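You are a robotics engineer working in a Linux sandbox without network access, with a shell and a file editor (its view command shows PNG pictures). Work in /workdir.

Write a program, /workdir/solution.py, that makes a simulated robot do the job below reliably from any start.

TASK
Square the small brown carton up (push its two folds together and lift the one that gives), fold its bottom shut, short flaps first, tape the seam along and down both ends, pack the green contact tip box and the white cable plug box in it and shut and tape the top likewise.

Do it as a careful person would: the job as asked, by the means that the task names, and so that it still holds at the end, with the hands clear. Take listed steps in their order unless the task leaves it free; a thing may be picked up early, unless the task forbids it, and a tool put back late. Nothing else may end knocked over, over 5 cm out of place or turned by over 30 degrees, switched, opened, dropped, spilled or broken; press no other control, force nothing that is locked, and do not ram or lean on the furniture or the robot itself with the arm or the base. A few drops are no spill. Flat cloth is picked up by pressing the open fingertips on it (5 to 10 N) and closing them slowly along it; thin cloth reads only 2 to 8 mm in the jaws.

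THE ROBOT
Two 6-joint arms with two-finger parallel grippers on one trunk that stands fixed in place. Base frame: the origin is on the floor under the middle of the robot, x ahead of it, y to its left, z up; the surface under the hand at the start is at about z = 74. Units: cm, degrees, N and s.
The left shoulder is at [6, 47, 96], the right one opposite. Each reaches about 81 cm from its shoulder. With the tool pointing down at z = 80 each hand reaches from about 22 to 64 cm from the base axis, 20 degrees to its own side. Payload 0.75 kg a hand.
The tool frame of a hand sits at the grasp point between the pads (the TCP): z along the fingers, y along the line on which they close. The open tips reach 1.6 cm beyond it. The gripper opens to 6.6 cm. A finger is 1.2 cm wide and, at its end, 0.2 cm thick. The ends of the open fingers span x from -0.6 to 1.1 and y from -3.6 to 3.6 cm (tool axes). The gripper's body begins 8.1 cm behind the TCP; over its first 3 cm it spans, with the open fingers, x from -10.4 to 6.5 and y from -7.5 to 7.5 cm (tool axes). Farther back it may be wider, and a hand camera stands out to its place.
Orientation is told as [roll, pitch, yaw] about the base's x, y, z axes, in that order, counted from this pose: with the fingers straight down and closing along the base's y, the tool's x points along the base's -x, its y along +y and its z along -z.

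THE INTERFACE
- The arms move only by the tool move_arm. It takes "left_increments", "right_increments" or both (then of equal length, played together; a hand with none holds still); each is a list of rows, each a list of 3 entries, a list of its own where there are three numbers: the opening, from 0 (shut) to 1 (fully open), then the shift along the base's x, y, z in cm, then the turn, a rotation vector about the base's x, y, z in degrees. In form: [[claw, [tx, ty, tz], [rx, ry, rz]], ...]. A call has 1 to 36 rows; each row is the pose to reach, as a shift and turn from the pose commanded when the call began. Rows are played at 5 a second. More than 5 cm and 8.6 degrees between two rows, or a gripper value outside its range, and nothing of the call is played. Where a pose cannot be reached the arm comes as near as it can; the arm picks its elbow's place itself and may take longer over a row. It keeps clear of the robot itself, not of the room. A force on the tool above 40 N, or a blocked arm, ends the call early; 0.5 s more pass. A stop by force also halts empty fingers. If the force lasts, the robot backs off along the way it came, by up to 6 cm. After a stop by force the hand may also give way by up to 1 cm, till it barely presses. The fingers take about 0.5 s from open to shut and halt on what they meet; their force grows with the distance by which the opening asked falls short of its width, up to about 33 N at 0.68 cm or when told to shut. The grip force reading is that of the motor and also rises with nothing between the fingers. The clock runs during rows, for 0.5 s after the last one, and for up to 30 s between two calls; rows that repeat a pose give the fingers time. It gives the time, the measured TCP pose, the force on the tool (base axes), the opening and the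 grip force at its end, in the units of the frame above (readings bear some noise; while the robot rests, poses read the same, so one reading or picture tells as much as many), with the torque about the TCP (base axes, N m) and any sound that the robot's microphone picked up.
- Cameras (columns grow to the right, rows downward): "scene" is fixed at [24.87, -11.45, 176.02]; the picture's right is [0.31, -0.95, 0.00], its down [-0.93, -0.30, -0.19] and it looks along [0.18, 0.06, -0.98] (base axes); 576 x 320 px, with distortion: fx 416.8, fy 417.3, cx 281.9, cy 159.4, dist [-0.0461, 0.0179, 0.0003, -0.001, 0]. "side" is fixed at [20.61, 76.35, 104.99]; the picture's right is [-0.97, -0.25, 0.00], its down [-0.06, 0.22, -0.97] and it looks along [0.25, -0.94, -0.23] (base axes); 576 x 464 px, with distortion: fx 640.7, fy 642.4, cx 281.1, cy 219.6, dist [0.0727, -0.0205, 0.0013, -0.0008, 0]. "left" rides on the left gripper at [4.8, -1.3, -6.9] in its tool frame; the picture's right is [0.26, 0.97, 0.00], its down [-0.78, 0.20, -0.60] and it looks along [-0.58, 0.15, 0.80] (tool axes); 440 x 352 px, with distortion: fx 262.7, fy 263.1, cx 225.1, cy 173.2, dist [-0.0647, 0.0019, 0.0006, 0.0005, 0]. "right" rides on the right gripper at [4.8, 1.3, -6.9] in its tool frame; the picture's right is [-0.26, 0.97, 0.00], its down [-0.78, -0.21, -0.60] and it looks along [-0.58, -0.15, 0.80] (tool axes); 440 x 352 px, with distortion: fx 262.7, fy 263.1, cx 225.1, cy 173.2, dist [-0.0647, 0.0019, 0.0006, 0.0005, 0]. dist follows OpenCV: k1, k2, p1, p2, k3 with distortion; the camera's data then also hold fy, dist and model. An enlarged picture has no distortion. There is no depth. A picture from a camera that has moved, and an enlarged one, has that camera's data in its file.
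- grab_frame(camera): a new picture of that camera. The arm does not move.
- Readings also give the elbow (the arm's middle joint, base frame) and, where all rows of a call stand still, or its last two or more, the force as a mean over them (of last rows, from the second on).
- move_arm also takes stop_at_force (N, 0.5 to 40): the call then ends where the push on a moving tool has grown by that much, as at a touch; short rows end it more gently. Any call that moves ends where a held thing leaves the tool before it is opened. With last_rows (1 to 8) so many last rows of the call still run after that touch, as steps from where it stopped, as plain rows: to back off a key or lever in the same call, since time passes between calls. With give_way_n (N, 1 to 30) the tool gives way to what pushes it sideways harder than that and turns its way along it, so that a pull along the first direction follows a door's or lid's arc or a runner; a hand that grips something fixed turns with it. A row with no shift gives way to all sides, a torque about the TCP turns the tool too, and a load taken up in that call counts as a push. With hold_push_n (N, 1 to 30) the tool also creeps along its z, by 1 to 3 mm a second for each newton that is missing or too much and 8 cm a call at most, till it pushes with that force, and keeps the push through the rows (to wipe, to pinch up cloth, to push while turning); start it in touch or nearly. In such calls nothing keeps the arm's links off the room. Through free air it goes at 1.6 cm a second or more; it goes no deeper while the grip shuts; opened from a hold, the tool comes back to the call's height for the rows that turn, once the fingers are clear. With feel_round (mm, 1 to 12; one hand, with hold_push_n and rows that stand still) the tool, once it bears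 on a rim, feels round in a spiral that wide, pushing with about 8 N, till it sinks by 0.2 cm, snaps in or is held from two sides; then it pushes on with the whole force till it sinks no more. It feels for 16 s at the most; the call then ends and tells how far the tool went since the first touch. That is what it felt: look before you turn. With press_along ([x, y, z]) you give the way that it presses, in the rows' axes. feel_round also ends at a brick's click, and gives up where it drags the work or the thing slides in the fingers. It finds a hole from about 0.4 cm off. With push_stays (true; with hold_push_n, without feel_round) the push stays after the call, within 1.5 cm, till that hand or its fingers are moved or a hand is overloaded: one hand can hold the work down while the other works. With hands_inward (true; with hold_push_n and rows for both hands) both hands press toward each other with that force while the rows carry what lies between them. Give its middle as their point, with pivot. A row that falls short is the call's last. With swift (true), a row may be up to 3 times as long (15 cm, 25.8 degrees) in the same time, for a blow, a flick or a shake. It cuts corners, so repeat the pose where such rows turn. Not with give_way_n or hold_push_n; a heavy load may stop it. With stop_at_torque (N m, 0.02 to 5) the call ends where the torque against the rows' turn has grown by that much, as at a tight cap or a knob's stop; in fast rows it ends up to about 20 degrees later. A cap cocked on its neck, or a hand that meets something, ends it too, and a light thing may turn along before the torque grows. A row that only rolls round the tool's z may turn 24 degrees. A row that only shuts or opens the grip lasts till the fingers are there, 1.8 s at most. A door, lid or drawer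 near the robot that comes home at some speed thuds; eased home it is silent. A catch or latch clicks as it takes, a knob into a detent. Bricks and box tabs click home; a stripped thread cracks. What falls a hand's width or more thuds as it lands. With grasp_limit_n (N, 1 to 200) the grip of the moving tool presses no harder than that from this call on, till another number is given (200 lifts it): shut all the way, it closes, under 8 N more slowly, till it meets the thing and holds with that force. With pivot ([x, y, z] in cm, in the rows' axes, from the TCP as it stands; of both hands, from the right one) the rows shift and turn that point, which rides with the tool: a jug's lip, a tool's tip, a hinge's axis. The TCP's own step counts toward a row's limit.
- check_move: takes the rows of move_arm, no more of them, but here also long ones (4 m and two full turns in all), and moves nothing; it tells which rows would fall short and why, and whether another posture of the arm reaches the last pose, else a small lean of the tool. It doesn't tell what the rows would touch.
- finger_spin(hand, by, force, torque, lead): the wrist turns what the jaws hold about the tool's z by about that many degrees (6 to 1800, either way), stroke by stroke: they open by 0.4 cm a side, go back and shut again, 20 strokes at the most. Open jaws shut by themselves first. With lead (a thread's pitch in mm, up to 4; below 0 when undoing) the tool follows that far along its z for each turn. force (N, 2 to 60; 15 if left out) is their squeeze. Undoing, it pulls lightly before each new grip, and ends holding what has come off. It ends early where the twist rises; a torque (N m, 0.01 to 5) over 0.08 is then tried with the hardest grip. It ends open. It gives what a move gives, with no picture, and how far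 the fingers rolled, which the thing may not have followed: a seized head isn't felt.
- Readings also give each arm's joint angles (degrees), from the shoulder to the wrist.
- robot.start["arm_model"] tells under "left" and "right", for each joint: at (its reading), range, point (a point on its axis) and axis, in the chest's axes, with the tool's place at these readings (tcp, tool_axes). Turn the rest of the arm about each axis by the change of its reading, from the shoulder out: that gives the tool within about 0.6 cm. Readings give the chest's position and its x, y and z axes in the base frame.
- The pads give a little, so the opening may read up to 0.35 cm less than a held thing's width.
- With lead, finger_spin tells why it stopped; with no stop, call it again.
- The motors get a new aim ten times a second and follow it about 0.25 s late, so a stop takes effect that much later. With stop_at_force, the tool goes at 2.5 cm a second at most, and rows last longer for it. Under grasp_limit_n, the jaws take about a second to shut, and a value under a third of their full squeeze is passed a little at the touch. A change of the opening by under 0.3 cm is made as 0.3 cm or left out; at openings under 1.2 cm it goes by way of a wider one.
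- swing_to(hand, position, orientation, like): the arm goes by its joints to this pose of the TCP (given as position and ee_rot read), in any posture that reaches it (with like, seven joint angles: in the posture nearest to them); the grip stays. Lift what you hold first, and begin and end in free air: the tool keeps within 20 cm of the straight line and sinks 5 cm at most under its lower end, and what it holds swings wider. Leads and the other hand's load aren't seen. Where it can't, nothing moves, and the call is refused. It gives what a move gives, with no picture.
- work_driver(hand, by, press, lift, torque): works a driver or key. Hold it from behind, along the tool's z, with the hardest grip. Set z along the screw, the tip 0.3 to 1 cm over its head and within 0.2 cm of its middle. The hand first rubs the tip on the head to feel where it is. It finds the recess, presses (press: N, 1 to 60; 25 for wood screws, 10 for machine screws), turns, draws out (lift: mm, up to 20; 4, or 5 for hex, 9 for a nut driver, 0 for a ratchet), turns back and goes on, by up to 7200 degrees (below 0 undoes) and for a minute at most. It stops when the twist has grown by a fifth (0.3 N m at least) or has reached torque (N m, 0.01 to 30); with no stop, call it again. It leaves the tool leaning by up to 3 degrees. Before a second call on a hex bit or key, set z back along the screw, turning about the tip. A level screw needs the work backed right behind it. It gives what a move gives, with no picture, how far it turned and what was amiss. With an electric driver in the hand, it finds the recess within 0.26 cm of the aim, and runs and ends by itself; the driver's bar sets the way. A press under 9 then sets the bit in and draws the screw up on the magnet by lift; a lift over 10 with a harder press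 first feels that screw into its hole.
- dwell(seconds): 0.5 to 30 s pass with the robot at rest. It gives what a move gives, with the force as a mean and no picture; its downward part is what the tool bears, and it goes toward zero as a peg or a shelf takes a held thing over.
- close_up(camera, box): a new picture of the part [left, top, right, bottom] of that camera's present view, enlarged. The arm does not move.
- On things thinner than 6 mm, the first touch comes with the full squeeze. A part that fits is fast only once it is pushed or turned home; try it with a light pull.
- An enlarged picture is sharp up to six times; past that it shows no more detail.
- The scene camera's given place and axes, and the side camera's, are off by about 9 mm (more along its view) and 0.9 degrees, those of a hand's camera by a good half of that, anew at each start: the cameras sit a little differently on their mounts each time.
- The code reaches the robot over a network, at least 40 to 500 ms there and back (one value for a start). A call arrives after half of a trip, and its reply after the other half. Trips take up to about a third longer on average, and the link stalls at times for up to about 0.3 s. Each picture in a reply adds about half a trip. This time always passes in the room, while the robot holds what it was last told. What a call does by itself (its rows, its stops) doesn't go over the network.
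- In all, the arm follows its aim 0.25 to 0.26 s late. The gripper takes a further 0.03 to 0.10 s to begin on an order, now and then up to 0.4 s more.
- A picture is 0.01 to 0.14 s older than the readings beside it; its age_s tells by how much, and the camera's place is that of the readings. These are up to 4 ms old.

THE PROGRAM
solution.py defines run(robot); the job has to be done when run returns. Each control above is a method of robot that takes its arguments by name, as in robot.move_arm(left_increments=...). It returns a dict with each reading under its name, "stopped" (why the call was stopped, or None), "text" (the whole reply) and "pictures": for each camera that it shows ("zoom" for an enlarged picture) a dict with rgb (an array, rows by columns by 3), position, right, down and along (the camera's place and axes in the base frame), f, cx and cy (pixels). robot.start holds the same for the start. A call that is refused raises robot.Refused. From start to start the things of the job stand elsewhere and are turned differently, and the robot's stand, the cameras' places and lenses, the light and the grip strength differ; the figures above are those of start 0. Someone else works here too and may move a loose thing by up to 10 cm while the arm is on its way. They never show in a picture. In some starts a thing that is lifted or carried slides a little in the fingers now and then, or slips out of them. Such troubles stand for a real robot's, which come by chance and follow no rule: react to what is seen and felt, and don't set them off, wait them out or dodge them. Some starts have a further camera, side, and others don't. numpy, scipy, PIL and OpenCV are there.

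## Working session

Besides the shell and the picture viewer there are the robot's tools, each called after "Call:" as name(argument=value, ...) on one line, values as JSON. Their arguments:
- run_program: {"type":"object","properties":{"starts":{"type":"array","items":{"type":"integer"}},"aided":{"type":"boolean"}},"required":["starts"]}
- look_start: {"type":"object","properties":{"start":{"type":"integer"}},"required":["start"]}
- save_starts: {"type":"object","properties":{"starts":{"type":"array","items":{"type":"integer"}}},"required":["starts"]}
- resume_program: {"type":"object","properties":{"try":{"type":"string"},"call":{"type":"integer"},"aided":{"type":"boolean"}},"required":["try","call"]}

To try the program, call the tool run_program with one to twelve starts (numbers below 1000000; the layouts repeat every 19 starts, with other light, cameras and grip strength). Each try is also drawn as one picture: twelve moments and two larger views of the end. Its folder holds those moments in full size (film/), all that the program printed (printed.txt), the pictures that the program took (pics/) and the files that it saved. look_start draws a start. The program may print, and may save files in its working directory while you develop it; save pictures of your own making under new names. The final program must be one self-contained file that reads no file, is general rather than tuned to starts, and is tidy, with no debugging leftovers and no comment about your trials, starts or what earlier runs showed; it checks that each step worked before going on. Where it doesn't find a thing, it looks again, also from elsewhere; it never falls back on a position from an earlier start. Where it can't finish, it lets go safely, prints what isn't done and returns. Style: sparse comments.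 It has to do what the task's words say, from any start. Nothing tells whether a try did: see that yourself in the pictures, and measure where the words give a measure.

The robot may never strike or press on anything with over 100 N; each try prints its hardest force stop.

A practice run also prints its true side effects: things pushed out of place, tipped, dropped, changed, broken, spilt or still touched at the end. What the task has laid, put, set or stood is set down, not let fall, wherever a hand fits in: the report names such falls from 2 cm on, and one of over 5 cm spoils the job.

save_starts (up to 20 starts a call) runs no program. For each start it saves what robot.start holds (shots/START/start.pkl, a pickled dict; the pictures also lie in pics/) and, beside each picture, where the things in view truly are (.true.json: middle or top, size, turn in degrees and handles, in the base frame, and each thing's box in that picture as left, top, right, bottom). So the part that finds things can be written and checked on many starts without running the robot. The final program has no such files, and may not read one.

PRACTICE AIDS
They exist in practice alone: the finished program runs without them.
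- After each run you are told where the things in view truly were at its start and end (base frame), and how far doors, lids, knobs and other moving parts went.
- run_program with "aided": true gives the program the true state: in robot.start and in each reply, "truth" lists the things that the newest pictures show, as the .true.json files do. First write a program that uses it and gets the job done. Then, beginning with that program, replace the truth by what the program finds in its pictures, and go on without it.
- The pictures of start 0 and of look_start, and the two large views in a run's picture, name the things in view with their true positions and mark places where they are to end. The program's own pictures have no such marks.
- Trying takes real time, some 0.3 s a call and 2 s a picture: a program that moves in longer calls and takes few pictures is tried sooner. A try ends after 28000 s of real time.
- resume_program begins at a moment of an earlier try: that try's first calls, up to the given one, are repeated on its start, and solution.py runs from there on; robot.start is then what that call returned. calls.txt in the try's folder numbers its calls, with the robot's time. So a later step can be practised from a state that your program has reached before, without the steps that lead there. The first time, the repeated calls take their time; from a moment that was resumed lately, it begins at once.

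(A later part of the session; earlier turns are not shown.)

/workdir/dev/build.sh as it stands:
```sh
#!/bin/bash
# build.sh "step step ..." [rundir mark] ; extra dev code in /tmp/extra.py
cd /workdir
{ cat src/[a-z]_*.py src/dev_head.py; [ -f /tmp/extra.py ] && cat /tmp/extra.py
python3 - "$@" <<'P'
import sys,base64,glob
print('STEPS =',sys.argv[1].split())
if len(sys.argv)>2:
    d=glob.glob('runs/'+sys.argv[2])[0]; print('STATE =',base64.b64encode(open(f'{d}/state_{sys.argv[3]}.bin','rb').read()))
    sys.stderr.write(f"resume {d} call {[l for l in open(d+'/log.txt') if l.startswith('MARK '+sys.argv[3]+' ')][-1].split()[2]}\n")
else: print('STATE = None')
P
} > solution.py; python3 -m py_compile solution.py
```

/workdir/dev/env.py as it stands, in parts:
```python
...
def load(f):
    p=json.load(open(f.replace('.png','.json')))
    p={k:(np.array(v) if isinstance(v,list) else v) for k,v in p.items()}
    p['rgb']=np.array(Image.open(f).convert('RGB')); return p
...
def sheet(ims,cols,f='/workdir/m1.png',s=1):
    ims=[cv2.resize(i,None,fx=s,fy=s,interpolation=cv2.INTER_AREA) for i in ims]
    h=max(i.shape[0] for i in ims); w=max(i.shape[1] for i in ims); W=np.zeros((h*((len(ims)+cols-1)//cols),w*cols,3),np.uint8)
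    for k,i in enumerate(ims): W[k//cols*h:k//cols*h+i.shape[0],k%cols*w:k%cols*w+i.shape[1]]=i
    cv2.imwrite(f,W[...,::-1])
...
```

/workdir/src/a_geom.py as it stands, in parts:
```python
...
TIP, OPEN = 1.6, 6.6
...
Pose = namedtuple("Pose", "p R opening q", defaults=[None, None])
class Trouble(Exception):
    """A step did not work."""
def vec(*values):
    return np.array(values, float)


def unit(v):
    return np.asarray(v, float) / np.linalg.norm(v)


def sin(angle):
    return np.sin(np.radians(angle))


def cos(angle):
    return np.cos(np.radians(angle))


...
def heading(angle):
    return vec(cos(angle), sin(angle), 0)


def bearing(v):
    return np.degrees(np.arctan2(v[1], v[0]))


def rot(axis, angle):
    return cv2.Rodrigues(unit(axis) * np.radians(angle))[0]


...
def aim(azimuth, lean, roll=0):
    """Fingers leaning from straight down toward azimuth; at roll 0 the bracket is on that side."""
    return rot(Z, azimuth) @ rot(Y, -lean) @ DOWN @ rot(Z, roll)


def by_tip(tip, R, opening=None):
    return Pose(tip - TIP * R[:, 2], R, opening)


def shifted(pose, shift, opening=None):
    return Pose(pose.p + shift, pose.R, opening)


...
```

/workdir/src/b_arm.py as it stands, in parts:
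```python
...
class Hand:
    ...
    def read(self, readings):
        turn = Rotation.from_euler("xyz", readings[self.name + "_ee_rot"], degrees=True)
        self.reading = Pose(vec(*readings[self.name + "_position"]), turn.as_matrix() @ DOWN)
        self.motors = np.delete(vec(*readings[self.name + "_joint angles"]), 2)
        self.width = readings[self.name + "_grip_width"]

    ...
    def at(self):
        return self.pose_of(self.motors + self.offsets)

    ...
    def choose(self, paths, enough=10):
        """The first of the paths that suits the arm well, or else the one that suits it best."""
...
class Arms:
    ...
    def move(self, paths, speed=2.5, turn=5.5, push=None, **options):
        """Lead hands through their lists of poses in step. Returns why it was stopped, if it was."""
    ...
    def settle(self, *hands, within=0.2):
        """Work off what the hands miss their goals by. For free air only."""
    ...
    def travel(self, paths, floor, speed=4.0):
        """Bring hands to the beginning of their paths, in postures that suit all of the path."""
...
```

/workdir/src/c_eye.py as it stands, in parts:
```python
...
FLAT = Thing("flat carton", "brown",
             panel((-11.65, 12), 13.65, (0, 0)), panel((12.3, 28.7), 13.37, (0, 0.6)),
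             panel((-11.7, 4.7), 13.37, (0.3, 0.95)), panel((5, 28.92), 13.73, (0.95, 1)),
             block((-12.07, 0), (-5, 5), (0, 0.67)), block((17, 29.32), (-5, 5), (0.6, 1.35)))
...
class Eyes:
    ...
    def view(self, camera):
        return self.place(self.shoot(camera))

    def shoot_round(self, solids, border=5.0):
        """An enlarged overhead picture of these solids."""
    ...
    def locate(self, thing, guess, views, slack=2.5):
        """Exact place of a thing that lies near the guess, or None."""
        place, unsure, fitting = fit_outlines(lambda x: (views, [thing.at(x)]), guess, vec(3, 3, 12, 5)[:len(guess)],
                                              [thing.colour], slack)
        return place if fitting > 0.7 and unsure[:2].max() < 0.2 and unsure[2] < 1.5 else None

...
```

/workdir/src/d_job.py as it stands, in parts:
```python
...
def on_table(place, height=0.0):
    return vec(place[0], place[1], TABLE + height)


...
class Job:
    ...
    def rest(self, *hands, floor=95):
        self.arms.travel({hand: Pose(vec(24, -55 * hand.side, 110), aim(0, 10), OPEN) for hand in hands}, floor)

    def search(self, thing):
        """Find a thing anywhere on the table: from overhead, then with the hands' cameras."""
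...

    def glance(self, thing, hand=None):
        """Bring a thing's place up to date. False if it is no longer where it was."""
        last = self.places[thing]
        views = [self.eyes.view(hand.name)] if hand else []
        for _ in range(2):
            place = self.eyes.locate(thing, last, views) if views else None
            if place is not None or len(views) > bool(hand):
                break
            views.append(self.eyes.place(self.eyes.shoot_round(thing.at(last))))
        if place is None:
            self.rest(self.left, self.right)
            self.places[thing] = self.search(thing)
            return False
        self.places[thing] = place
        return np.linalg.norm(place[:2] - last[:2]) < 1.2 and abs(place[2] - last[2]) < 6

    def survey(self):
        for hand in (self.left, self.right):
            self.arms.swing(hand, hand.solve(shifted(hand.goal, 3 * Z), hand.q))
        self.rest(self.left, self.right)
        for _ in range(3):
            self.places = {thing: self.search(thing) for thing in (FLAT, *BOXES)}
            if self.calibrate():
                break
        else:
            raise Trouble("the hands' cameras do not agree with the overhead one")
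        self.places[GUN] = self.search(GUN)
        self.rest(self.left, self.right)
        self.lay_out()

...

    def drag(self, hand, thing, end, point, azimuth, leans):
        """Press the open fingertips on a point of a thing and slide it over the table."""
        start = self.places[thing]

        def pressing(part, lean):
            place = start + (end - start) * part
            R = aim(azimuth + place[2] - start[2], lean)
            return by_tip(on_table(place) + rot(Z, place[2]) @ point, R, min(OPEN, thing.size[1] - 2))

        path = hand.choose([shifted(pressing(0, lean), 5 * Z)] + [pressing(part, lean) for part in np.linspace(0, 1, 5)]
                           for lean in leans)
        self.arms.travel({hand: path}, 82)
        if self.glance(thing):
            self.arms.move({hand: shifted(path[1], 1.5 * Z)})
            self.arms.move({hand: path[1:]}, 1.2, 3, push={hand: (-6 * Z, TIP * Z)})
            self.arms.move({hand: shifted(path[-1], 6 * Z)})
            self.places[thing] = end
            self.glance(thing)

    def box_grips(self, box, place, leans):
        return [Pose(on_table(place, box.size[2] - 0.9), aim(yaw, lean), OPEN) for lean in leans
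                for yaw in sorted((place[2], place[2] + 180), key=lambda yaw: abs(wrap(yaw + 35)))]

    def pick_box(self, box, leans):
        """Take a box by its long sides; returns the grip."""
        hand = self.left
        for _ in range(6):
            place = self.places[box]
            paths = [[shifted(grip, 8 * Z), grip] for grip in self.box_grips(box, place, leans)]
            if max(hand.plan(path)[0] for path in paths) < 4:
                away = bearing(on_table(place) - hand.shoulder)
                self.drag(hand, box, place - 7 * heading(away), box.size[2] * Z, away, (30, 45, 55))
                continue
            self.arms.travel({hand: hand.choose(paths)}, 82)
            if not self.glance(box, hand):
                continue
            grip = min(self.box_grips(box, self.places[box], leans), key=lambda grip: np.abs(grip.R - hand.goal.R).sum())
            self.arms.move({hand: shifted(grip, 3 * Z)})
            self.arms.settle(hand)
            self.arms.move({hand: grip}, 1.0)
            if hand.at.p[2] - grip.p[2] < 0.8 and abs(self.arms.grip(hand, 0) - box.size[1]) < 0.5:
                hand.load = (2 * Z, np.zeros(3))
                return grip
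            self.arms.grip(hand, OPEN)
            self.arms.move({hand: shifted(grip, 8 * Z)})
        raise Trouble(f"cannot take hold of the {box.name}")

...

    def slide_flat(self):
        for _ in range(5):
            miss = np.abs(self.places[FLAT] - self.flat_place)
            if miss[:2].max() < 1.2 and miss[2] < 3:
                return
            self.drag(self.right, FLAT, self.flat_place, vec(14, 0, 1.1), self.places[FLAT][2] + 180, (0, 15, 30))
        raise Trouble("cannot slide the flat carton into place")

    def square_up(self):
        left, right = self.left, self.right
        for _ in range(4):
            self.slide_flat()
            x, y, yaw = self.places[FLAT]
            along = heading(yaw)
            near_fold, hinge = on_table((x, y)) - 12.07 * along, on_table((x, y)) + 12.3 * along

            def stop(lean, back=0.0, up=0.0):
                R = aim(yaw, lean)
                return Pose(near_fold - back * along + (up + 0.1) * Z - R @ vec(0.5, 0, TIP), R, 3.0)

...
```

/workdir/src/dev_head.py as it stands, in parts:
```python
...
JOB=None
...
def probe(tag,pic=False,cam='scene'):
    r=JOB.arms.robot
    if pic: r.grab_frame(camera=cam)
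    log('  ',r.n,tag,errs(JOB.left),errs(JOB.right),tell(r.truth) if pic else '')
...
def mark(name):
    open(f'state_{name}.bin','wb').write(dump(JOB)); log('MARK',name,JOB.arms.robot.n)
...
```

```bash
cd /workdir && for s in 0 3 13; do echo == $s; sed -n '/MARK survey/,$p' runs/043_start$s/log.txt | cut -c1-170; done
```

```text
== 0
MARK survey 44
  lay 26.33 [ 42.    -6.12 -90.  ] [ 39. -10. -52.] [ 39.   -4.3 -58. ]
  see 46 white [ 56.7   20.62 -20.65] [ 0.2  -0.38 -0.65]
  see 54 white [ 53.07  21.25 -14.62] [ 0.07 -0.35 -0.62]
  see 56 green [40.96 17.57 76.16] [ 0.16 -0.23 -0.84]
  see 66 green [  35.61   23.73 -102.85] [ 0.21 -0.17  0.15]
MARK clear_boxes 67
  see 69 flat  [ 46.23  -7.41 -90.01] [ 0.13 -0.31 -0.01]
  see 73 flat  [ 43.59  -6.44 -93.7 ] [ 0.09 -0.24 -0.7 ]
  see 75 flat  [ 43.59  -6.44 -93.71] [ 0.09 -0.24 -0.71]
  see 79 flat  [ 43.19  -6.17 -93.12] [ 0.09 -0.27 -0.12]
  see 81 flat  [ 43.19  -6.16 -93.13] [ 0.09 -0.26 -0.13]
  see 85 flat  [ 42.92  -6.03 -92.07] [ 0.12 -0.23 -0.07]
  see 87 flat  [ 42.92  -6.02 -92.05] [ 0.12 -0.22 -0.05]
   91 down l[ 0.08 -0.18  0.01] r[-0.22 -0.1  -0.02] 
   92 5 l[-0.3  -0.01 -0.02] r[-0.16 -0.35  0.01] 
  >> 93 stopped in row 2 (right hand): the force on the tool passed its limit at 40 N (the readings are from after the stop); the commanded pose is now the measured one
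   93 15 l[0. 0. 0.] r[0. 0. 0.] 
  >> 94 stopped in row 4 (right hand): the force on the tool passed its limit at 40 N (the readings are from after the stop); the commanded pose is now the measured one
   94 25 l[0. 0. 0.] r[0. 0. 0.] 
  >> 95 stopped in row 4 (right hand): the force on the tool passed its limit at 40 N (the readings are from after the stop); the commanded pose is now the measured one
   96 (6, 26) l[0. 0. 0.] r[0. 0. 0.] W2.7 c:[42.9, -6.6, 74.6] y-92.0 t2
  >> 97 stopped in row 5 (left hand): the force on the tool passed its limit at 40 N (the readings are from after the stop); the commanded pose is now the measured one
   98 (10, 22) l[0. 0. 0.] r[0. 0. 0.] W2.0 c:[43.1, -6.7, 75.4] y-91.0 t6
   100 (15, 16) l[-2.92 -4.03  1.54] r[-1.06  2.63  0.68] W2.0 c:[41.6, -4.9, 76.0] y-91.0 t9
  >> 101 stopped in row 4 (right hand): the held thing left the tool; the commanded pose is now the measured one
   102 (25, 10) l[0. 0. 0.] r[0. 0. 0.] W2.0 c:[41.9, -4.4, 76.7] y-91.0 t12
   104 lean l[-1.11 -2.51  2.45] r[-0.38  1.45  0.53] W2.0 c:[43.2, -2.0, 76.9] y-91.0 t13
   106 90 l[-1.2  -2.16  1.9 ] r[0.25 0.02 0.64] W2.0 c:[43.4, -1.9, 74.2] y-91.0 t0
   109 over l[ 0.08 -0.33  1.09] r[0.25 0.12 0.82] W2.0 c:[43.4, -1.9, 74.2] y-91.0 t0
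   111 free l[ 0.   -0.31  1.16] r[ 0.2  -0.04  0.36] W2.0 c:[43.4, -1.9, 74.2] y-91.0 t0
MARK square_up 111
== 3
MARK survey 45
  lay 36.67 [ 48.67  -8.4  -90.  ] [ 47.67 -10.   -52.  ] [ 47.67   2.45 -58.  ]
  see 47 green [ 48.83  15.83 -72.92] [0.23 0.13 0.08]
  see 57 green [ 56.24  21.05 -72.78] [0.14 0.15 0.22]
  see 59 white None near [ 63.33   6.28 -91.7 ] 
  see 62 white [ 63.34   6.25 -91.81] [0.24 0.05 0.19]
  see 64 white None near [ 63.34   6.25 -91.81] 
  see 67 white [ 63.35   6.25 -91.82] [0.25 0.05 0.18]
  see 69 white None near [ 63.35   6.25 -91.82] 
  see 72 white [ 63.34   6.25 -91.81] [0.24 0.05 0.19]
  see 74 white None near [ 63.34   6.25 -91.81] 
  see 77 white [ 63.34   6.25 -91.81] [0.24 0.05 0.19]
  see 79 white None near [ 63.34   6.25 -91.81] 
  see 82 white [ 63.34   6.25 -91.8 ] [0.24 0.05 0.2 ]
  see 84 white None near [ 63.34   6.25 -91.8 ] 
  see 87 white [ 63.34   6.25 -91.81] [0.24 0.05 0.19]
FAILED cannot take hold of the white cable plug box
== 13
MARK survey 49
  lay 26.33 [ 42.   -14.79 -90.  ] [ 39. -10. -52.] [ 39.   -4.3 -58. ]
  see 51 white [ 55.01   2.55 -80.46] [0.01 0.05 0.54]
  see 61 white [ 52.79  10.25 -30.46] [ 0.19 -0.25 -0.46]
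  see 63 green [37.16 -3.09 66.76] [ 0.06  0.01 -0.24]
  see 73 green [33.3  12.4  30.94] [ 0.1  -0.1  -0.06]
MARK clear_boxes 74
  see 76 flat  [ 49.42 -30.16 -82.15] [-0.08 -0.06 -0.15]
  see 80 flat  [  45.94  -17.13 -102.02] [-0.06 -0.03 -0.02]
  see 82 flat  [  45.93  -17.14 -102.  ] [-0.07 -0.04  0.  ]
  see 86 flat  [ 44.76 -15.8  -99.44] [-0.04 -0.   -0.44]
  see 88 flat  [ 44.75 -15.81 -99.44] [-0.05 -0.01 -0.44]
  see 92 flat  [ 44.02 -15.33 -97.52] [-0.08 -0.03 -0.52]
  see 94 flat  [ 44.02 -15.34 -97.53] [-0.08 -0.04 -0.53]
  see 98 flat  [ 43.29 -14.95 -95.16] [-0.01 -0.05 -0.16]
  see 100 flat  [ 43.29 -14.94 -95.16] [-0.01 -0.04 -0.16]
  see 104 flat  [ 42.68 -14.67 -92.26] [-0.02 -0.07 -0.26]
FAILED cannot slide the flat carton into place
```

```bash
cd /workdir && ls runs/043_start0/pics | grep png | tr '\n' ' '; python3 - <<'P'
exec(open('dev/env.py').read())
fs=sorted(glob.glob('runs/043_start0/pics/*.png'))
L=[f for f in fs if 'left' in f][-4:]+[f for f in fs if 'scene' in f][-8:-4]
sheet([load(f)['rgb'] for f in L],4,s=.7)
P
```

```text
000_left.png 000_right.png 000_scene.png 000_side.png 005_scene.png 006_zoom.png 007_scene.png 008_zoom.png 009_scene.png 010_zoom.png 011_zoom.png 012_zoom.png 013_zoom.png 016_left.png 018_left.png 021_left.png 023_left.png 026_left.png 029_left.png 034_right.png 037_right.png 040_right.png 043_right.png 045_right.png 048_right.png 051_scene.png 052_zoom.png 054_right.png 057_scene.png 060_left.png 069_left.png 072_left.png 083_left.png 087_zoom.png 092_zoom.png 094_zoom.png 098_zoom.png 101_zoom.png 105_zoom.png 108_zoom.png 118_scene.png 120_scene.png 122_scene.png 124_scene.png 126_scene.png 128_scene.png 131_scene.png 133_scene.png 
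```

View /workdir/m1.png

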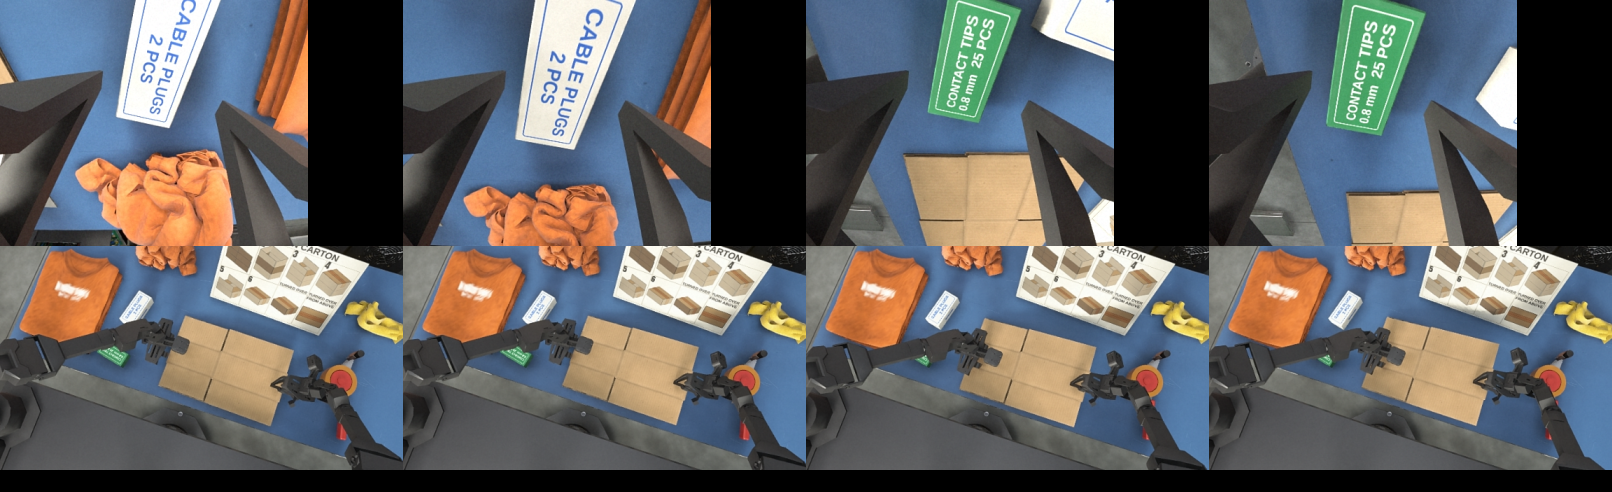

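```bash
cd /workdir && python3 - <<'P'
p='/workdir/src/d_job.py'; s=open(p).read()
i=s.index("    def glance(self"); j=s.index("    def survey(self)")
s=s[:i]+'''    def glance(self, thing, *hands):
        """Bring a thing's place up to date without moving. False if it is not seen near its last place."""
        views = [self.eyes.view(hand.name) for hand in hands]
        place = self.eyes.locate(thing, self.places[thing], views) if views else None
        if place is None:
            views.append(self.eyes.place(self.eyes.shoot_round(thing.at(self.places[thing]))))
            place = self.eyes.locate(thing, self.places[thing], views)
        if place is not None:
            self.places[thing] = place
        return place is not None

    def look(self, thing, *hands):
        if not self.glance(thing, *hands):
            self.rest(self.left, self.right)
            self.places[thing] = self.search(thing)

    def approach(self, thing, plan, floor):
        """Bring hands to the start of the paths that plan() gives, with the thing still where they expect it."""
        trusted = False
        for _ in range(5):
            last, paths = self.places[thing], plan()
            self.arms.travel(paths, floor)
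            seen = self.glance(thing, *paths)
            if not seen and not trusted:
                self.rest(self.left, self.right, floor=floor)
                self.places[thing] = self.search(thing)
            stayed = np.linalg.norm((self.places[thing] - last)[:2]) < 1.5 and abs(self.places[thing][2] - last[2]) < 6
            if stayed and (seen or trusted):
                return
            trusted = stayed
        raise Trouble(f"the {thing.name} does not stay in place")

'''+s[j:]
i=s.index("    def drag(self"); j=s.index("    def box_grips")
s=s[:i]+'''    def drag(self, hand, thing, plan):
        """Press a fingertip on a thing and slide it; plan() gives the point, its shift and the thing's new place."""
        def paths():
            point, shift, _ = plan()
            away = bearing(point - hand.shoulder)
            return {hand: hand.choose([by_tip(point + offset, aim(away, lean), 0) for offset in (5 * Z, 0, shift)]
                                      for lean in (0, 15, 30, 45, 55))}

        self.approach(thing, paths, 82)
        (point, shift, end), R = plan(), hand.goal.R
        self.arms.move({hand: by_tip(point + Z, R)})
        self.arms.move({hand: by_tip(point, R)}, 0.5, push={hand: (-6 * Z, TIP * Z)})
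        self.arms.move({hand: by_tip(point + shift, R)}, 1.5, push={hand: (3 * unit(shift) - 6 * Z, TIP * Z)})
        probe("drag")
        self.arms.move({hand: [by_tip(point + shift + up * Z, R) for up in (0, 6)]})
        self.places[thing] = end
        self.look(thing, hand)

'''+s[j:]
i=s.index("            place = self.places[box]\n            paths"); j=s.index("            grip = min(self.box_grips")
s=s[:i]+'''            def paths():
                return [[shifted(grip, 8 * Z), grip] for grip in self.box_grips(box, self.places[box], leans)]

            def nearer():
                top = on_table(self.places[box], box.size[2])
                shift = 6 * heading(bearing(hand.shoulder - top))
                return top, shift, self.places[box] + shift

            if max(hand.plan(path)[0] for path in paths()) < 4:
                self.drag(hand, box, nearer)
                continue
            self.approach(box, lambda: {hand: hand.choose(paths())}, 82)
'''+s[j:]
s=s.replace("                self.glance(box, hand)\n","                self.look(box, hand)\n")
i=s.index("    def slide_flat(self):"); j=s.index("    def square_up")
s=s[:i]+'''    def slide_flat(self):
        def plan():
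            """A flat that is dragged by a point off its middle turns as well."""
            start, end = self.places[FLAT], self.flat_place
            first, last = (on_table(place, 1.1) + 8.6 * heading(place[2]) for place in (start, end))
            shift, turn = last - first, end[2] - start[2]
            lever = 170 * np.radians(turn) * np.cross(shift, Z) / (shift @ shift + 1)
            if abs(turn) > 3 * np.linalg.norm(shift):
                lever = 15 * heading(start[2])
            lever = rot(Z, start[2]) @ np.clip(lever @ rot(Z, start[2]), vec(-15, -6, 0), vec(15, 6, 0))
            return first + lever, shift + rot(Z, turn) @ lever - lever, end

        for _ in range(6):
            if (np.abs(self.places[FLAT] - self.flat_place) < vec(2, 1.5, 5)).all():
                return
            self.drag(self.right, FLAT, plan)
        raise Trouble("cannot slide the flat carton into place")

'''+s[j:]
open(p,'w').write(s)
P
cat > /tmp/extra.py <<'P'
def F(): 
    r=JOB.arms.robot.last; return f"F l{vec(*r['left_ft_force'])} r{vec(*r['right_ft_force'])}"
def exp():
    self=JOB; left, right = self.left, self.right
    def setup():
        x, y, yaw = self.places[FLAT]
        along = heading(yaw)
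        near_fold, hinge = on_table((x, y)) - 12.07 * along, on_table((x, y)) + 12.3 * along
        def stop(lean, back=0.0, up=0.0):
            R = aim(yaw, lean)
            return Pose(near_fold - back * along + (up + 0.1) * Z - R @ vec(0.5, 0, TIP), R, 3.0)
        def cup(angle, press=0.0, up=0.0):
            fold = hinge + 17 * (cos(angle) * along + sin(angle) * Z) + up * Z
            R = aim(yaw + 180, 35 + min(angle / 12, 5), 90)
            return Pose(fold + press * unit(near_fold - fold) + R @ vec(0, 1.8 * np.sign(R[2, 1]), -0.8), R, 3.6)
        return along,stop,cup
    along,stop,cup=setup()
    self.approach(FLAT,lambda:{left: [stop(15, 2, 5), stop(15), stop(50)], right: [cup(0, -2, 5), cup(0), cup(60), cup(150)]}, 82)
    along,stop,cup=setup()
    self.arms.move({left: stop(15, 1.5, 1), right: cup(0, -1.5, 1.8)})
    self.arms.settle(left, right)
    self.arms.move({left: stop(15, 1.5), right: cup(0, -1.5, 0.8)}, 1.0)
    probe("down"+F()); mark('down')
    for d in (-.7,0,.5,1,1.5,2,2.5):
        if self.arms.move({left: [stop(15,-d)] * 2, right: [cup(0, d, 0.8)] * 2}, 1.0): break
        probe(f"{d} {F()}",d>0,'side')
P
dev/build.sh "slide_flat exp" 043_start0 clear_boxes; sed -i 's/eval(s if .(. in s else s+.().,globals()/eval(s if "(" in s else s+"()",globals()/' src/dev_head.py
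```

```text
resume runs/043_start0 call 67
```

Call:
resume_program(try="043_start0", call=67, aided=true)

```text
start 0: the program ran to its end; ended at 165 s after 25 calls; force stops 1, the hardest at 44 N; side effects: sp carton is still touched; sp carton right is still touched; picture: runs/044_start0/film.png
truly, at the start (base frame, cm): small brown carton middle [46.1, -7.1, 74.2], turned -90.0 degrees; green contact tip box middle [40.8, 17.8, 75.7], turned 77.0 degrees; small brown carton inside top [41.7, -7.1, 82.8], turned -90.0 degrees; white cable plug box middle [56.5, 21.0, 76.2], turned -20.0 degrees; small brown carton left bottom flap middle [37.1, -3.7, 74.9], turned to 0.0 degrees (shut 90.0, open 0.0); small brown carton left wall middle [46.1, -3.6, 74.9], turned to 2.0 degrees (shut 90.0, open 0.0); small brown carton front bottom flap middle [36.8, -7.2, 74.2], turned to 0.0 degrees (shut 90.0, open 0.0); small brown carton back bottom flap middle [36.9, -24.2, 75.2], turned to 0.0 degrees (shut 90.0, open 0.0); small brown carton left top flap middle [55.1, -3.5, 74.9], turned to 0.0 degrees (shut 90.0, open 0.0); folded orange t-shirt middle [51.0, 46.6, 76.9], turned -89.0 degrees; folded orange t-shirt middle [51.6, 45.8, 74.9], turned -91.0 degrees; small brown carton back wall middle [46.3, -24.1, 75.2], turned to 178.0 degrees (shut 90.0, open 0.0); small brown carton front top flap middle [55.5, -7.1, 74.2], turned to 0.0 degrees (shut 90.0, open 0.0)
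truly, at the end (base frame, cm): small brown carton middle [42.3, -6.0, 74.2], turned -89.0 degrees; green contact tip box middle [35.4, 23.9, 75.7], turned 77.0 degrees; small brown carton inside top [37.8, -6.0, 82.9], turned -89.0 degrees; white cable plug box middle [53.0, 21.6, 76.2], turned -14.0 degrees; small brown carton right wall middle [42.6, -26.5, 74.5], turned to 2.0 degrees (shut 90.0, open 0.0); small brown carton left wall middle [42.2, -2.5, 74.9], turned to 2.0 degrees (shut 90.0, open 0.0); small brown carton back wall middle [42.5, -23.0, 75.2], turned to 178.0 degrees (shut 90.0, open 0.0); small brown carton right top flap middle [51.6, -26.4, 74.5], turned to -0.0 degrees (shut 90.0, open 0.0); small brown carton left top flap middle [51.2, -2.3, 74.9], turned to 0.0 degrees (shut 90.0, open 0.0); small brown carton left bottom flap middle [33.2, -2.6, 74.9], turned to 0.0 degrees (shut 90.0, open 0.0); small brown carton back top flap middle [51.9, -22.8, 75.2], turned to 0.0 degrees (shut 90.0, open 0.0); small brown carton back bottom flap middle [33.1, -23.1, 75.2], turned to 0.0 degrees (shut 90.0, open 0.0); small brown carton front top flap middle [51.6, -5.8, 74.2], turned to 0.1 degrees (shut 90.0, open 0.0); small brown carton front bottom flap middle [32.9, -6.1, 74.2], turned to 0.1 degrees (shut 90.0, open 0.0); red tape gun middle [46.1, -54.4, 76.9], turned 8.0 degrees; carton leaflet middle [75.2, -23.2, 87.3], turned -93.0 degrees
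truly, parts that move: small brown carton left bottom flap turns from 90 (shut) to 0 (open) degrees: 0 at the start, 0 to 0 on the way, 0 at the end; small brown carton left wall turns from 90 (shut) to 0 (open) degrees: 2 at the start, 2 to 2 on the way, 2 at the end; small brown carton front bottom flap turns from 90 (shut) to 0 (open) degrees: 0 at the start, 0 to 0.1 on the way, 0.1 at the end; small brown carton back bottom flap turns from 90 (shut) to 0 (open) degrees: 0 at the start, 0 to 0 on the way, 0 at the end; small brown carton left top flap turns from 90 (shut) to 0 (open) degrees: 0 at the start, 0 to 0 on the way, 0 at the end; small brown carton back wall turns from 90 (shut) to 0 (open) degrees: 178 at the start, 178 to 178 on the way, 178 at the end; small brown carton front top flap turns from 90 (shut) to 0 (open) degrees: 0 at the start, 0 to 0.1 on the way, 0.1 at the end; small brown carton back top flap turns from 90 (shut) to 0 (open) degrees: 0 at the start, 0 to 0 on the way, 0 at the end
```

```bash
cd /workdir && cat runs/044*/log.txt | cut -c1-200
```

```text
  see 69 flat  None near [ 46.25  -7.44 -90.08] 
  see 70 flat  [ 46.23  -7.41 -90.01] [ 0.13 -0.31 -0.01]
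   73 drag l[-0.26 -0.31 -0.01] r[-0.03  0.21  0.14] 
  see 75 flat  None near [ 42.    -6.12 -90.  ] 
  see 76 flat  [ 42.15  -5.77 -89.41] [ 0.05 -0.27 -0.41]
MARK slide_flat 76
  see 79 flat  [ 42.22  -5.76 -89.58] [ 0.12 -0.26 -0.58]
   83 downF l[-1.9  2.   5.7] r[-9.3 -1.6  8.2] l[ 0.14  0.34 -0.01] r[-0.06  0.04 -0.02] 
MARK down 83
   84 -0.7 F l[-6.   5.5  1.7] r[-12.1 -12.6  20.5] l[0.16 0.26 0.01] r[-0.05 -0.74 -0.1 ] 
   85 0 F l[-5.3  5.9  2.2] r[-16.5 -20.   24.2] l[ 0.24  0.26 -0.06] r[ 0.08 -1.34 -0.06] 
   87 0.5 F l[-5.4 10.3  4.2] r[ -9.4 -11.7  13.3] l[ 0.39  0.44 -0.  ] r[ 0.41 -0.95  0.01] W2.0 c:[42.2, -6.1, 74.2] y-89.0 t0
   89 1 F l[-6.3 13.3  6. ] r[-12.2 -18.3  16.2] l[ 0.6   1.01 -0.11] r[ 0.44 -1.34 -0.03] W2.0 c:[42.2, -6.0, 74.2] y-89.0 t0
   91 1.5 F l[-6.5 20.3  7.5] r[-14.3 -24.   21.4] l[ 1.15  1.48 -0.  ] r[ 0.45 -1.83 -0.05] W2.0 c:[42.2, -6.0, 74.2] y-89.0 t0
  >> 92 stopped in row 2 (right hand): the force on the tool passed its limit at 44 N (the readings are from after the stop); the commanded pose is now the measured one
MARK exp 92
```

```bash
cd /workdir && for r in 004 011; do echo "=== $r"; awk '/^def run/{f=1} f' runs/${r}_start0/solution.py | grep -v "^CMD\|^CAMS" | head -32 | cut -c1-170; cat runs/${r}_start0/log.txt runs/${r}_start0/printed.txt 2>/dev/null | cut -c1-190 | head -24; done
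```

```text
=== 004
def run(robot):
    b=Bot(robot)
    C=V(46.1,-7.1,74); a=hd(-89.5)
    FL=C-12*a; FR=C+29*a
    RL=aim(-90,20); RR=aim(90,20)
    b.go(left=(FL-2.5*a+Z*12,RL,1),right=(FR+2.5*a+Z*12,RR,1)); b.show()
    b.grab('side')
    b.go(left=(FL-2.5*a+Z*3,),right=(FR+2.5*a+Z*3,)); b.show()
    for z in (2,1.5,1,0.5,0):
        b.go(left=(FL-2.5*a+Z*z,),right=(FR+2.5*a+Z*z,)); b.show(z)
    b.go(left=(FL-2.5*a+Z*1.3,),right=(FR+2.5*a+Z*1.3,)); b.show()
    b.zoom_at('side',FL,20)
    for d in (1.5,1,0.5,0,-0.5):
        b.go(left=(FL-d*a+Z*1.3,),right=(FR+d*a+Z*1.3,)); b.show(d)
    b.mark('pressed')
    b.grab('side'); tell(b)
    H=C+12*a
    for ths in ([4,8,12,16,20],[25,30,35,40,45],[55,65,75,85,90]):
        b.go(right=[(H+a*(17*np.cos(np.radians(t))-0.5)+Z*(1.0+17*np.sin(np.radians(t))*(1-t/250)),) for t in ths],v=1); b.show(ths[-1])
        b.grab('side'); tell(b)
 t=3.8 l p=[45.69  7.64 85.94] e=[-0.28  0.24 -0.06] er=[ 0.1  1.6 -0.4] F=[-7.1  5.5 -0.5] w=6.61
 t=3.8 r p=[ 45.82 -38.74  86.28] e=[-0.55 -0.14  0.28] er=[0.2 1.5 0. ] F=[-5.7 -0.9 -0.2] w=6.61
 t=5.3 l p=[45.84  7.48 77.62] e=[-0.13  0.08  0.62] er=[-0.3  1.2 -0.5] F=[ 2.5 -1.3  1. ] w=6.61
 t=5.3 r p=[ 46.17 -38.82  77.85] e=[-0.2  -0.22  0.85] er=[0.5 1.1 0.3] F=[ 1.3 -0.2  2.3] w=6.61
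2 t=6.1 l p=[45.81  7.51 76.61] e=[-0.16  0.11  0.61] er=[-0.3  1.2 -0.5] F=[ 1.2 -1.2  2.3] w=6.61
2 t=6.1 r p=[ 46.14 -38.82  76.75] e=[-0.23 -0.22  0.75] er=[0.5 1.2 0.4] F=[ 0.1 -1.1  2.2] w=6.61
1.5 t=6.8 l p=[45.74  7.55 75.95] e=[-0.23  0.15  0.45] er=[-0.2  1.4 -0.5] F=[-0.7  0.3  1.4] w=6.61
1.5 t=6.8 r p=[ 46.1  -38.83  76.16] e=[-0.27 -0.23  0.66] er=[0.5 1.3 0.3] F=[ 0. -1.  2.] w=6.61
1 t=7.7 l p=[45.73  7.57 75.59] e=[-0.24  0.17  0.59] er=[-0.2  1.4 -0.4] F=[-2.5  2.4  6.2] w=6.58
1 t=7.7 r p=[ 46.13 -38.83  75.82] e=[-0.24 -0.23  0.82] er=[0.5 1.2 0.3] F=[-2.9 -2.5  7.8] w=6.55
0.5 t=8.5 l p=[45.8   7.55 75.56] e=[-0.17  0.15  1.06] er=[-0.4  1.4 -0.2] F=[-7.4  7.3 12.1] w=6.5
0.5 t=8.5 r p=[ 46.17 -38.84  75.77] e=[-0.2  -0.24  1.27] er=[0.6 0.9 0.3] F=[-8.  -3.5 16.5] w=6.47
0 t=9.3 l p=[45.88  7.53 75.53] e=[-0.09  0.13  1.53] er=[-0.6  1.3  0.1] F=[-10.5  10.3  17.6] w=6.44
0 t=9.3 r p=[ 46.24 -38.86  75.71] e=[-0.13 -0.26  1.71] er=[0.7 0.8 0.4] F=[-13.   -5.7  24. ] w=6.38
 t=10.1 l p=[45.79  7.53 75.56] e=[-0.18  0.13  0.26] er=[-0.5  1.5 -0.1] F=[-4.6  3.3  9.9] w=6.53
 t=10.1 r p=[ 46.15 -38.86  75.79] e=[-0.22 -0.26  0.49] er=[0.8 1.1 0.4] F=[-4.2 -2.1 12.9] w=6.53
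1.5 t=11.0 l p=[46.01  7.14 75.58] e=[0.03 0.74 0.28] er=[-0.1  1.5  0.2] F=[-6.5  7.2  2.8] w=6.58
1.5 t=11.0 r p=[ 46.18 -38.74  75.83] e=[-0.19 -1.14  0.53] er=[ 0.4  1.5 -0.7] F=[-5.4 -9.4 14.4] w=6.53
1 t=11.7 l p=[46.13  6.75 75.58] e=[0.14 0.85 0.28] er=[-0.   1.4  0.2] F=[-6.2  9.4  4.6] w=6.61
1 t=11.7 r p=[ 46.21 -38.68  75.82] e=[-0.15 -1.58  0.52] er=[ 0.2  1.6 -1.4] F=[ -7.  -12.4  15.7] w=6.5
0.5 t=12.5 l p=[46.22  6.23 75.56] e=[0.23 0.83 0.26] er=[-0.   1.3  0.4] F=[-6.8  9.1  4.3] w=6.61
0.5 t=12.5 r p=[ 46.22 -38.61  75.87] e=[-0.14 -2.01  0.57] er=[ 0.   1.8 -2.1] F=[ -7.4 -16.4  16.7] w=6.47
0 t=13.3 l p=[46.28  5.82 75.59] e=[0.28 0.92 0.29] er=[-0.   1.3  0.1] F=[-6.8  9.1  4.5] w=6.61
0 t=13.3 r p=[ 46.16 -37.23  75.87] e=[-0.19 -1.13  0.57] er=[ 0.1  1.4 -0.7] F=[-4.2 -7.9  6.9] w=6.58
=== 011
def run(robot):
    b=Bot(robot); b.n=22
    b.cmd['left'][2]=1; b.cmd['right'][2]=1
    a=hd(-88)
    b.go(right=(b.pos('right')+a*4,),left=(b.pos('left')-Z*0.3,),v=1); b.show()
    b.grab('side'); tell(b)
    b.call('dwell',seconds=5)
    b.grab('side'); tell(b)
    C=V(47.4,-6.6,74); FL=C-12*a; H=C+12*a
    b.go(left=(FL+X*2-1.5*a+Z*3.5,aim(-90,35),0.3),v=1)
    b.go(left=(FL+X*2-1.5*a+Z*2.5,aim(-90,55),0.3),v=1); b.show()
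    b.go(right=(H+a*18+Z*7,aim(90,30),1))
    b.go(right=(H+a*14+Z*6,aim(90,55),1))
    b.grab('side'); tell(b)
    def wall(t,r=12): 
        t=np.radians(t)
        return H+a*(r*np.cos(t)+1.5)+Z*(r*np.sin(t))
    for t in (45,60,75,90,100):
        b.go(right=(wall(t),aim(90,65)),v=1); b.show(t)
        b.grab('side'); tell(b)
    b.mark('90')
    b.go(right=[(wall(70,13)+a*5,)],v=1); b.show()
    b.grab('side'); tell(b)
    b.call('dwell',seconds=10)
    b.grab('side'); tell(b)
  >> ['stops so far: 1']
 t=23.0 l p=[47.08  6.3  75.56] e=[ 0.12 -0.05  0.29] er=[-0.2 -0.5  0.1] F=[ 2.2 -0.8  0.1] w=6.61
 t=23.0 r p=[ 48.79 -36.04  86.73] e=[-0.03  0.32 -0.45] er=[ 0.3  0.6 -0.6] F=[ 4.3  1.1 -0.3] w=6.61
 TRUTH backB:0.0; backT:0.0; backW:175.3; c:[47.4, -6.6, 74.2] yaw-87.0 tilt0; frontB:0.0; frontT:-0.0; inside:[43.0, -6.9, 82.8] yaw-87.0 tiltNone; leftB:0.0; leftT:0.0; leftW:4.7
 TRUTH backB:0.0; backT:0.0; backW:175.3; c:[47.4, -6.6, 74.2] yaw-87.0 tilt0; frontB:0.0; frontT:-0.0; inside:[43.0, -6.9, 82.8] yaw-87.0 tiltNone; leftB:0.0; leftT:0.0; leftW:4.7
  >> ['stops so far: 1']
  >> ['stops so far: 1']
 t=31.4 l p=[49.21  6.5  77.48] e=[ 0.28 -0.39  0.98] er=[-0.2 -1.1  0.4] F=[ 2.  -1.7  1.3] w=2.03
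 t=31.4 r p=[ 48.63 -36.09  86.7 ] e=[-0.19  0.27 -0.48] er=[ 0.3  0.9 -0.6] F=[ 1.6  1.2 -0.3] w=6.61
  >> ['stops so far: 1']
  >> ['stops so far: 1']
 TRUTH backB:0.0; backT:0.0; backW:175.3; c:[47.4, -6.7, 74.2] yaw-86.0 tilt0; frontB:0.0; frontT:0.0; inside:[43.0, -7.0, 82.8] yaw-86.0 tiltNone; leftB:0.0; leftT:0.0; leftW:4.7
  >> ['stops so far: 1']
45 t=35.8 l p=[49.14  6.56 77.32] e=[ 0.21 -0.33  0.82] er=[-0.3 -0.7  0.7] F=[-0.8 -0.8  1.7] w=2.03
45 t=35.8 r p=[ 48.18 -28.54  82.79] e=[0.01 0.03 0.3 ] er=[-0.1  0.4 -0.6] F=[-2.4  0.9  1.8] w=6.61
 TRUTH backB:0.0; backT:0.0; backW:175.3; c:[47.4, -6.7, 74.2] yaw-86.0 tilt0; frontB:0.0; frontT:0.0; inside:[43.0, -7.0, 82.8] yaw-86.0 tiltNone; leftB:0.0; leftT:0.0; leftW:4.7
  >> ['stops so far: 1']
60 t=37.3 l p=[49.13  6.58 77.28] e=[ 0.2  -0.31  0.78] er=[-0.3 -0.7  0.6] F=[-0.4  0.2  2. ] w=2.03
60 t=37.3 r p=[ 47.67 -25.99  83.21] e=[-0.41  0.1  -1.18] er=[ 0.5  2.2 -0.5] F=[ 6.8 -0.3 -3.5] w=6.61
 TRUTH backB:0.0; backT:0.0; backW:175.3; c:[47.4, -6.7, 74.2] yaw-86.0 tilt0; frontB:0.0; frontT:0.0; inside:[43.0, -7.0, 82.8] yaw-86.0 tiltNone; leftB:0.0; leftT:0.0; leftW:4.7
  >> ['stops so far: 1']
75 t=38.8 l p=[49.12  6.61 77.24] e=[ 0.19 -0.28  0.74] er=[-0.3 -0.6  0.6] F=[-0.5  0.1  1.8] w=2.03
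75 t=38.8 r p=[ 47.41 -23.19  84.09] e=[-0.57  0.01 -1.5 ] er=[ 0.2  2.5 -0.5] F=[ 4.1  0.6 -3.7] w=6.61
 TRUTH backB:0.0; backT:0.0; backW:175.3; c:[47.4, -6.7, 74.2] yaw-86.0 tilt0; frontB:0.0; frontT:0.0; inside:[43.0, -7.0, 82.8] yaw-86.0 tiltNone; leftB:0.0; leftT:0.0; leftW:4.7
```

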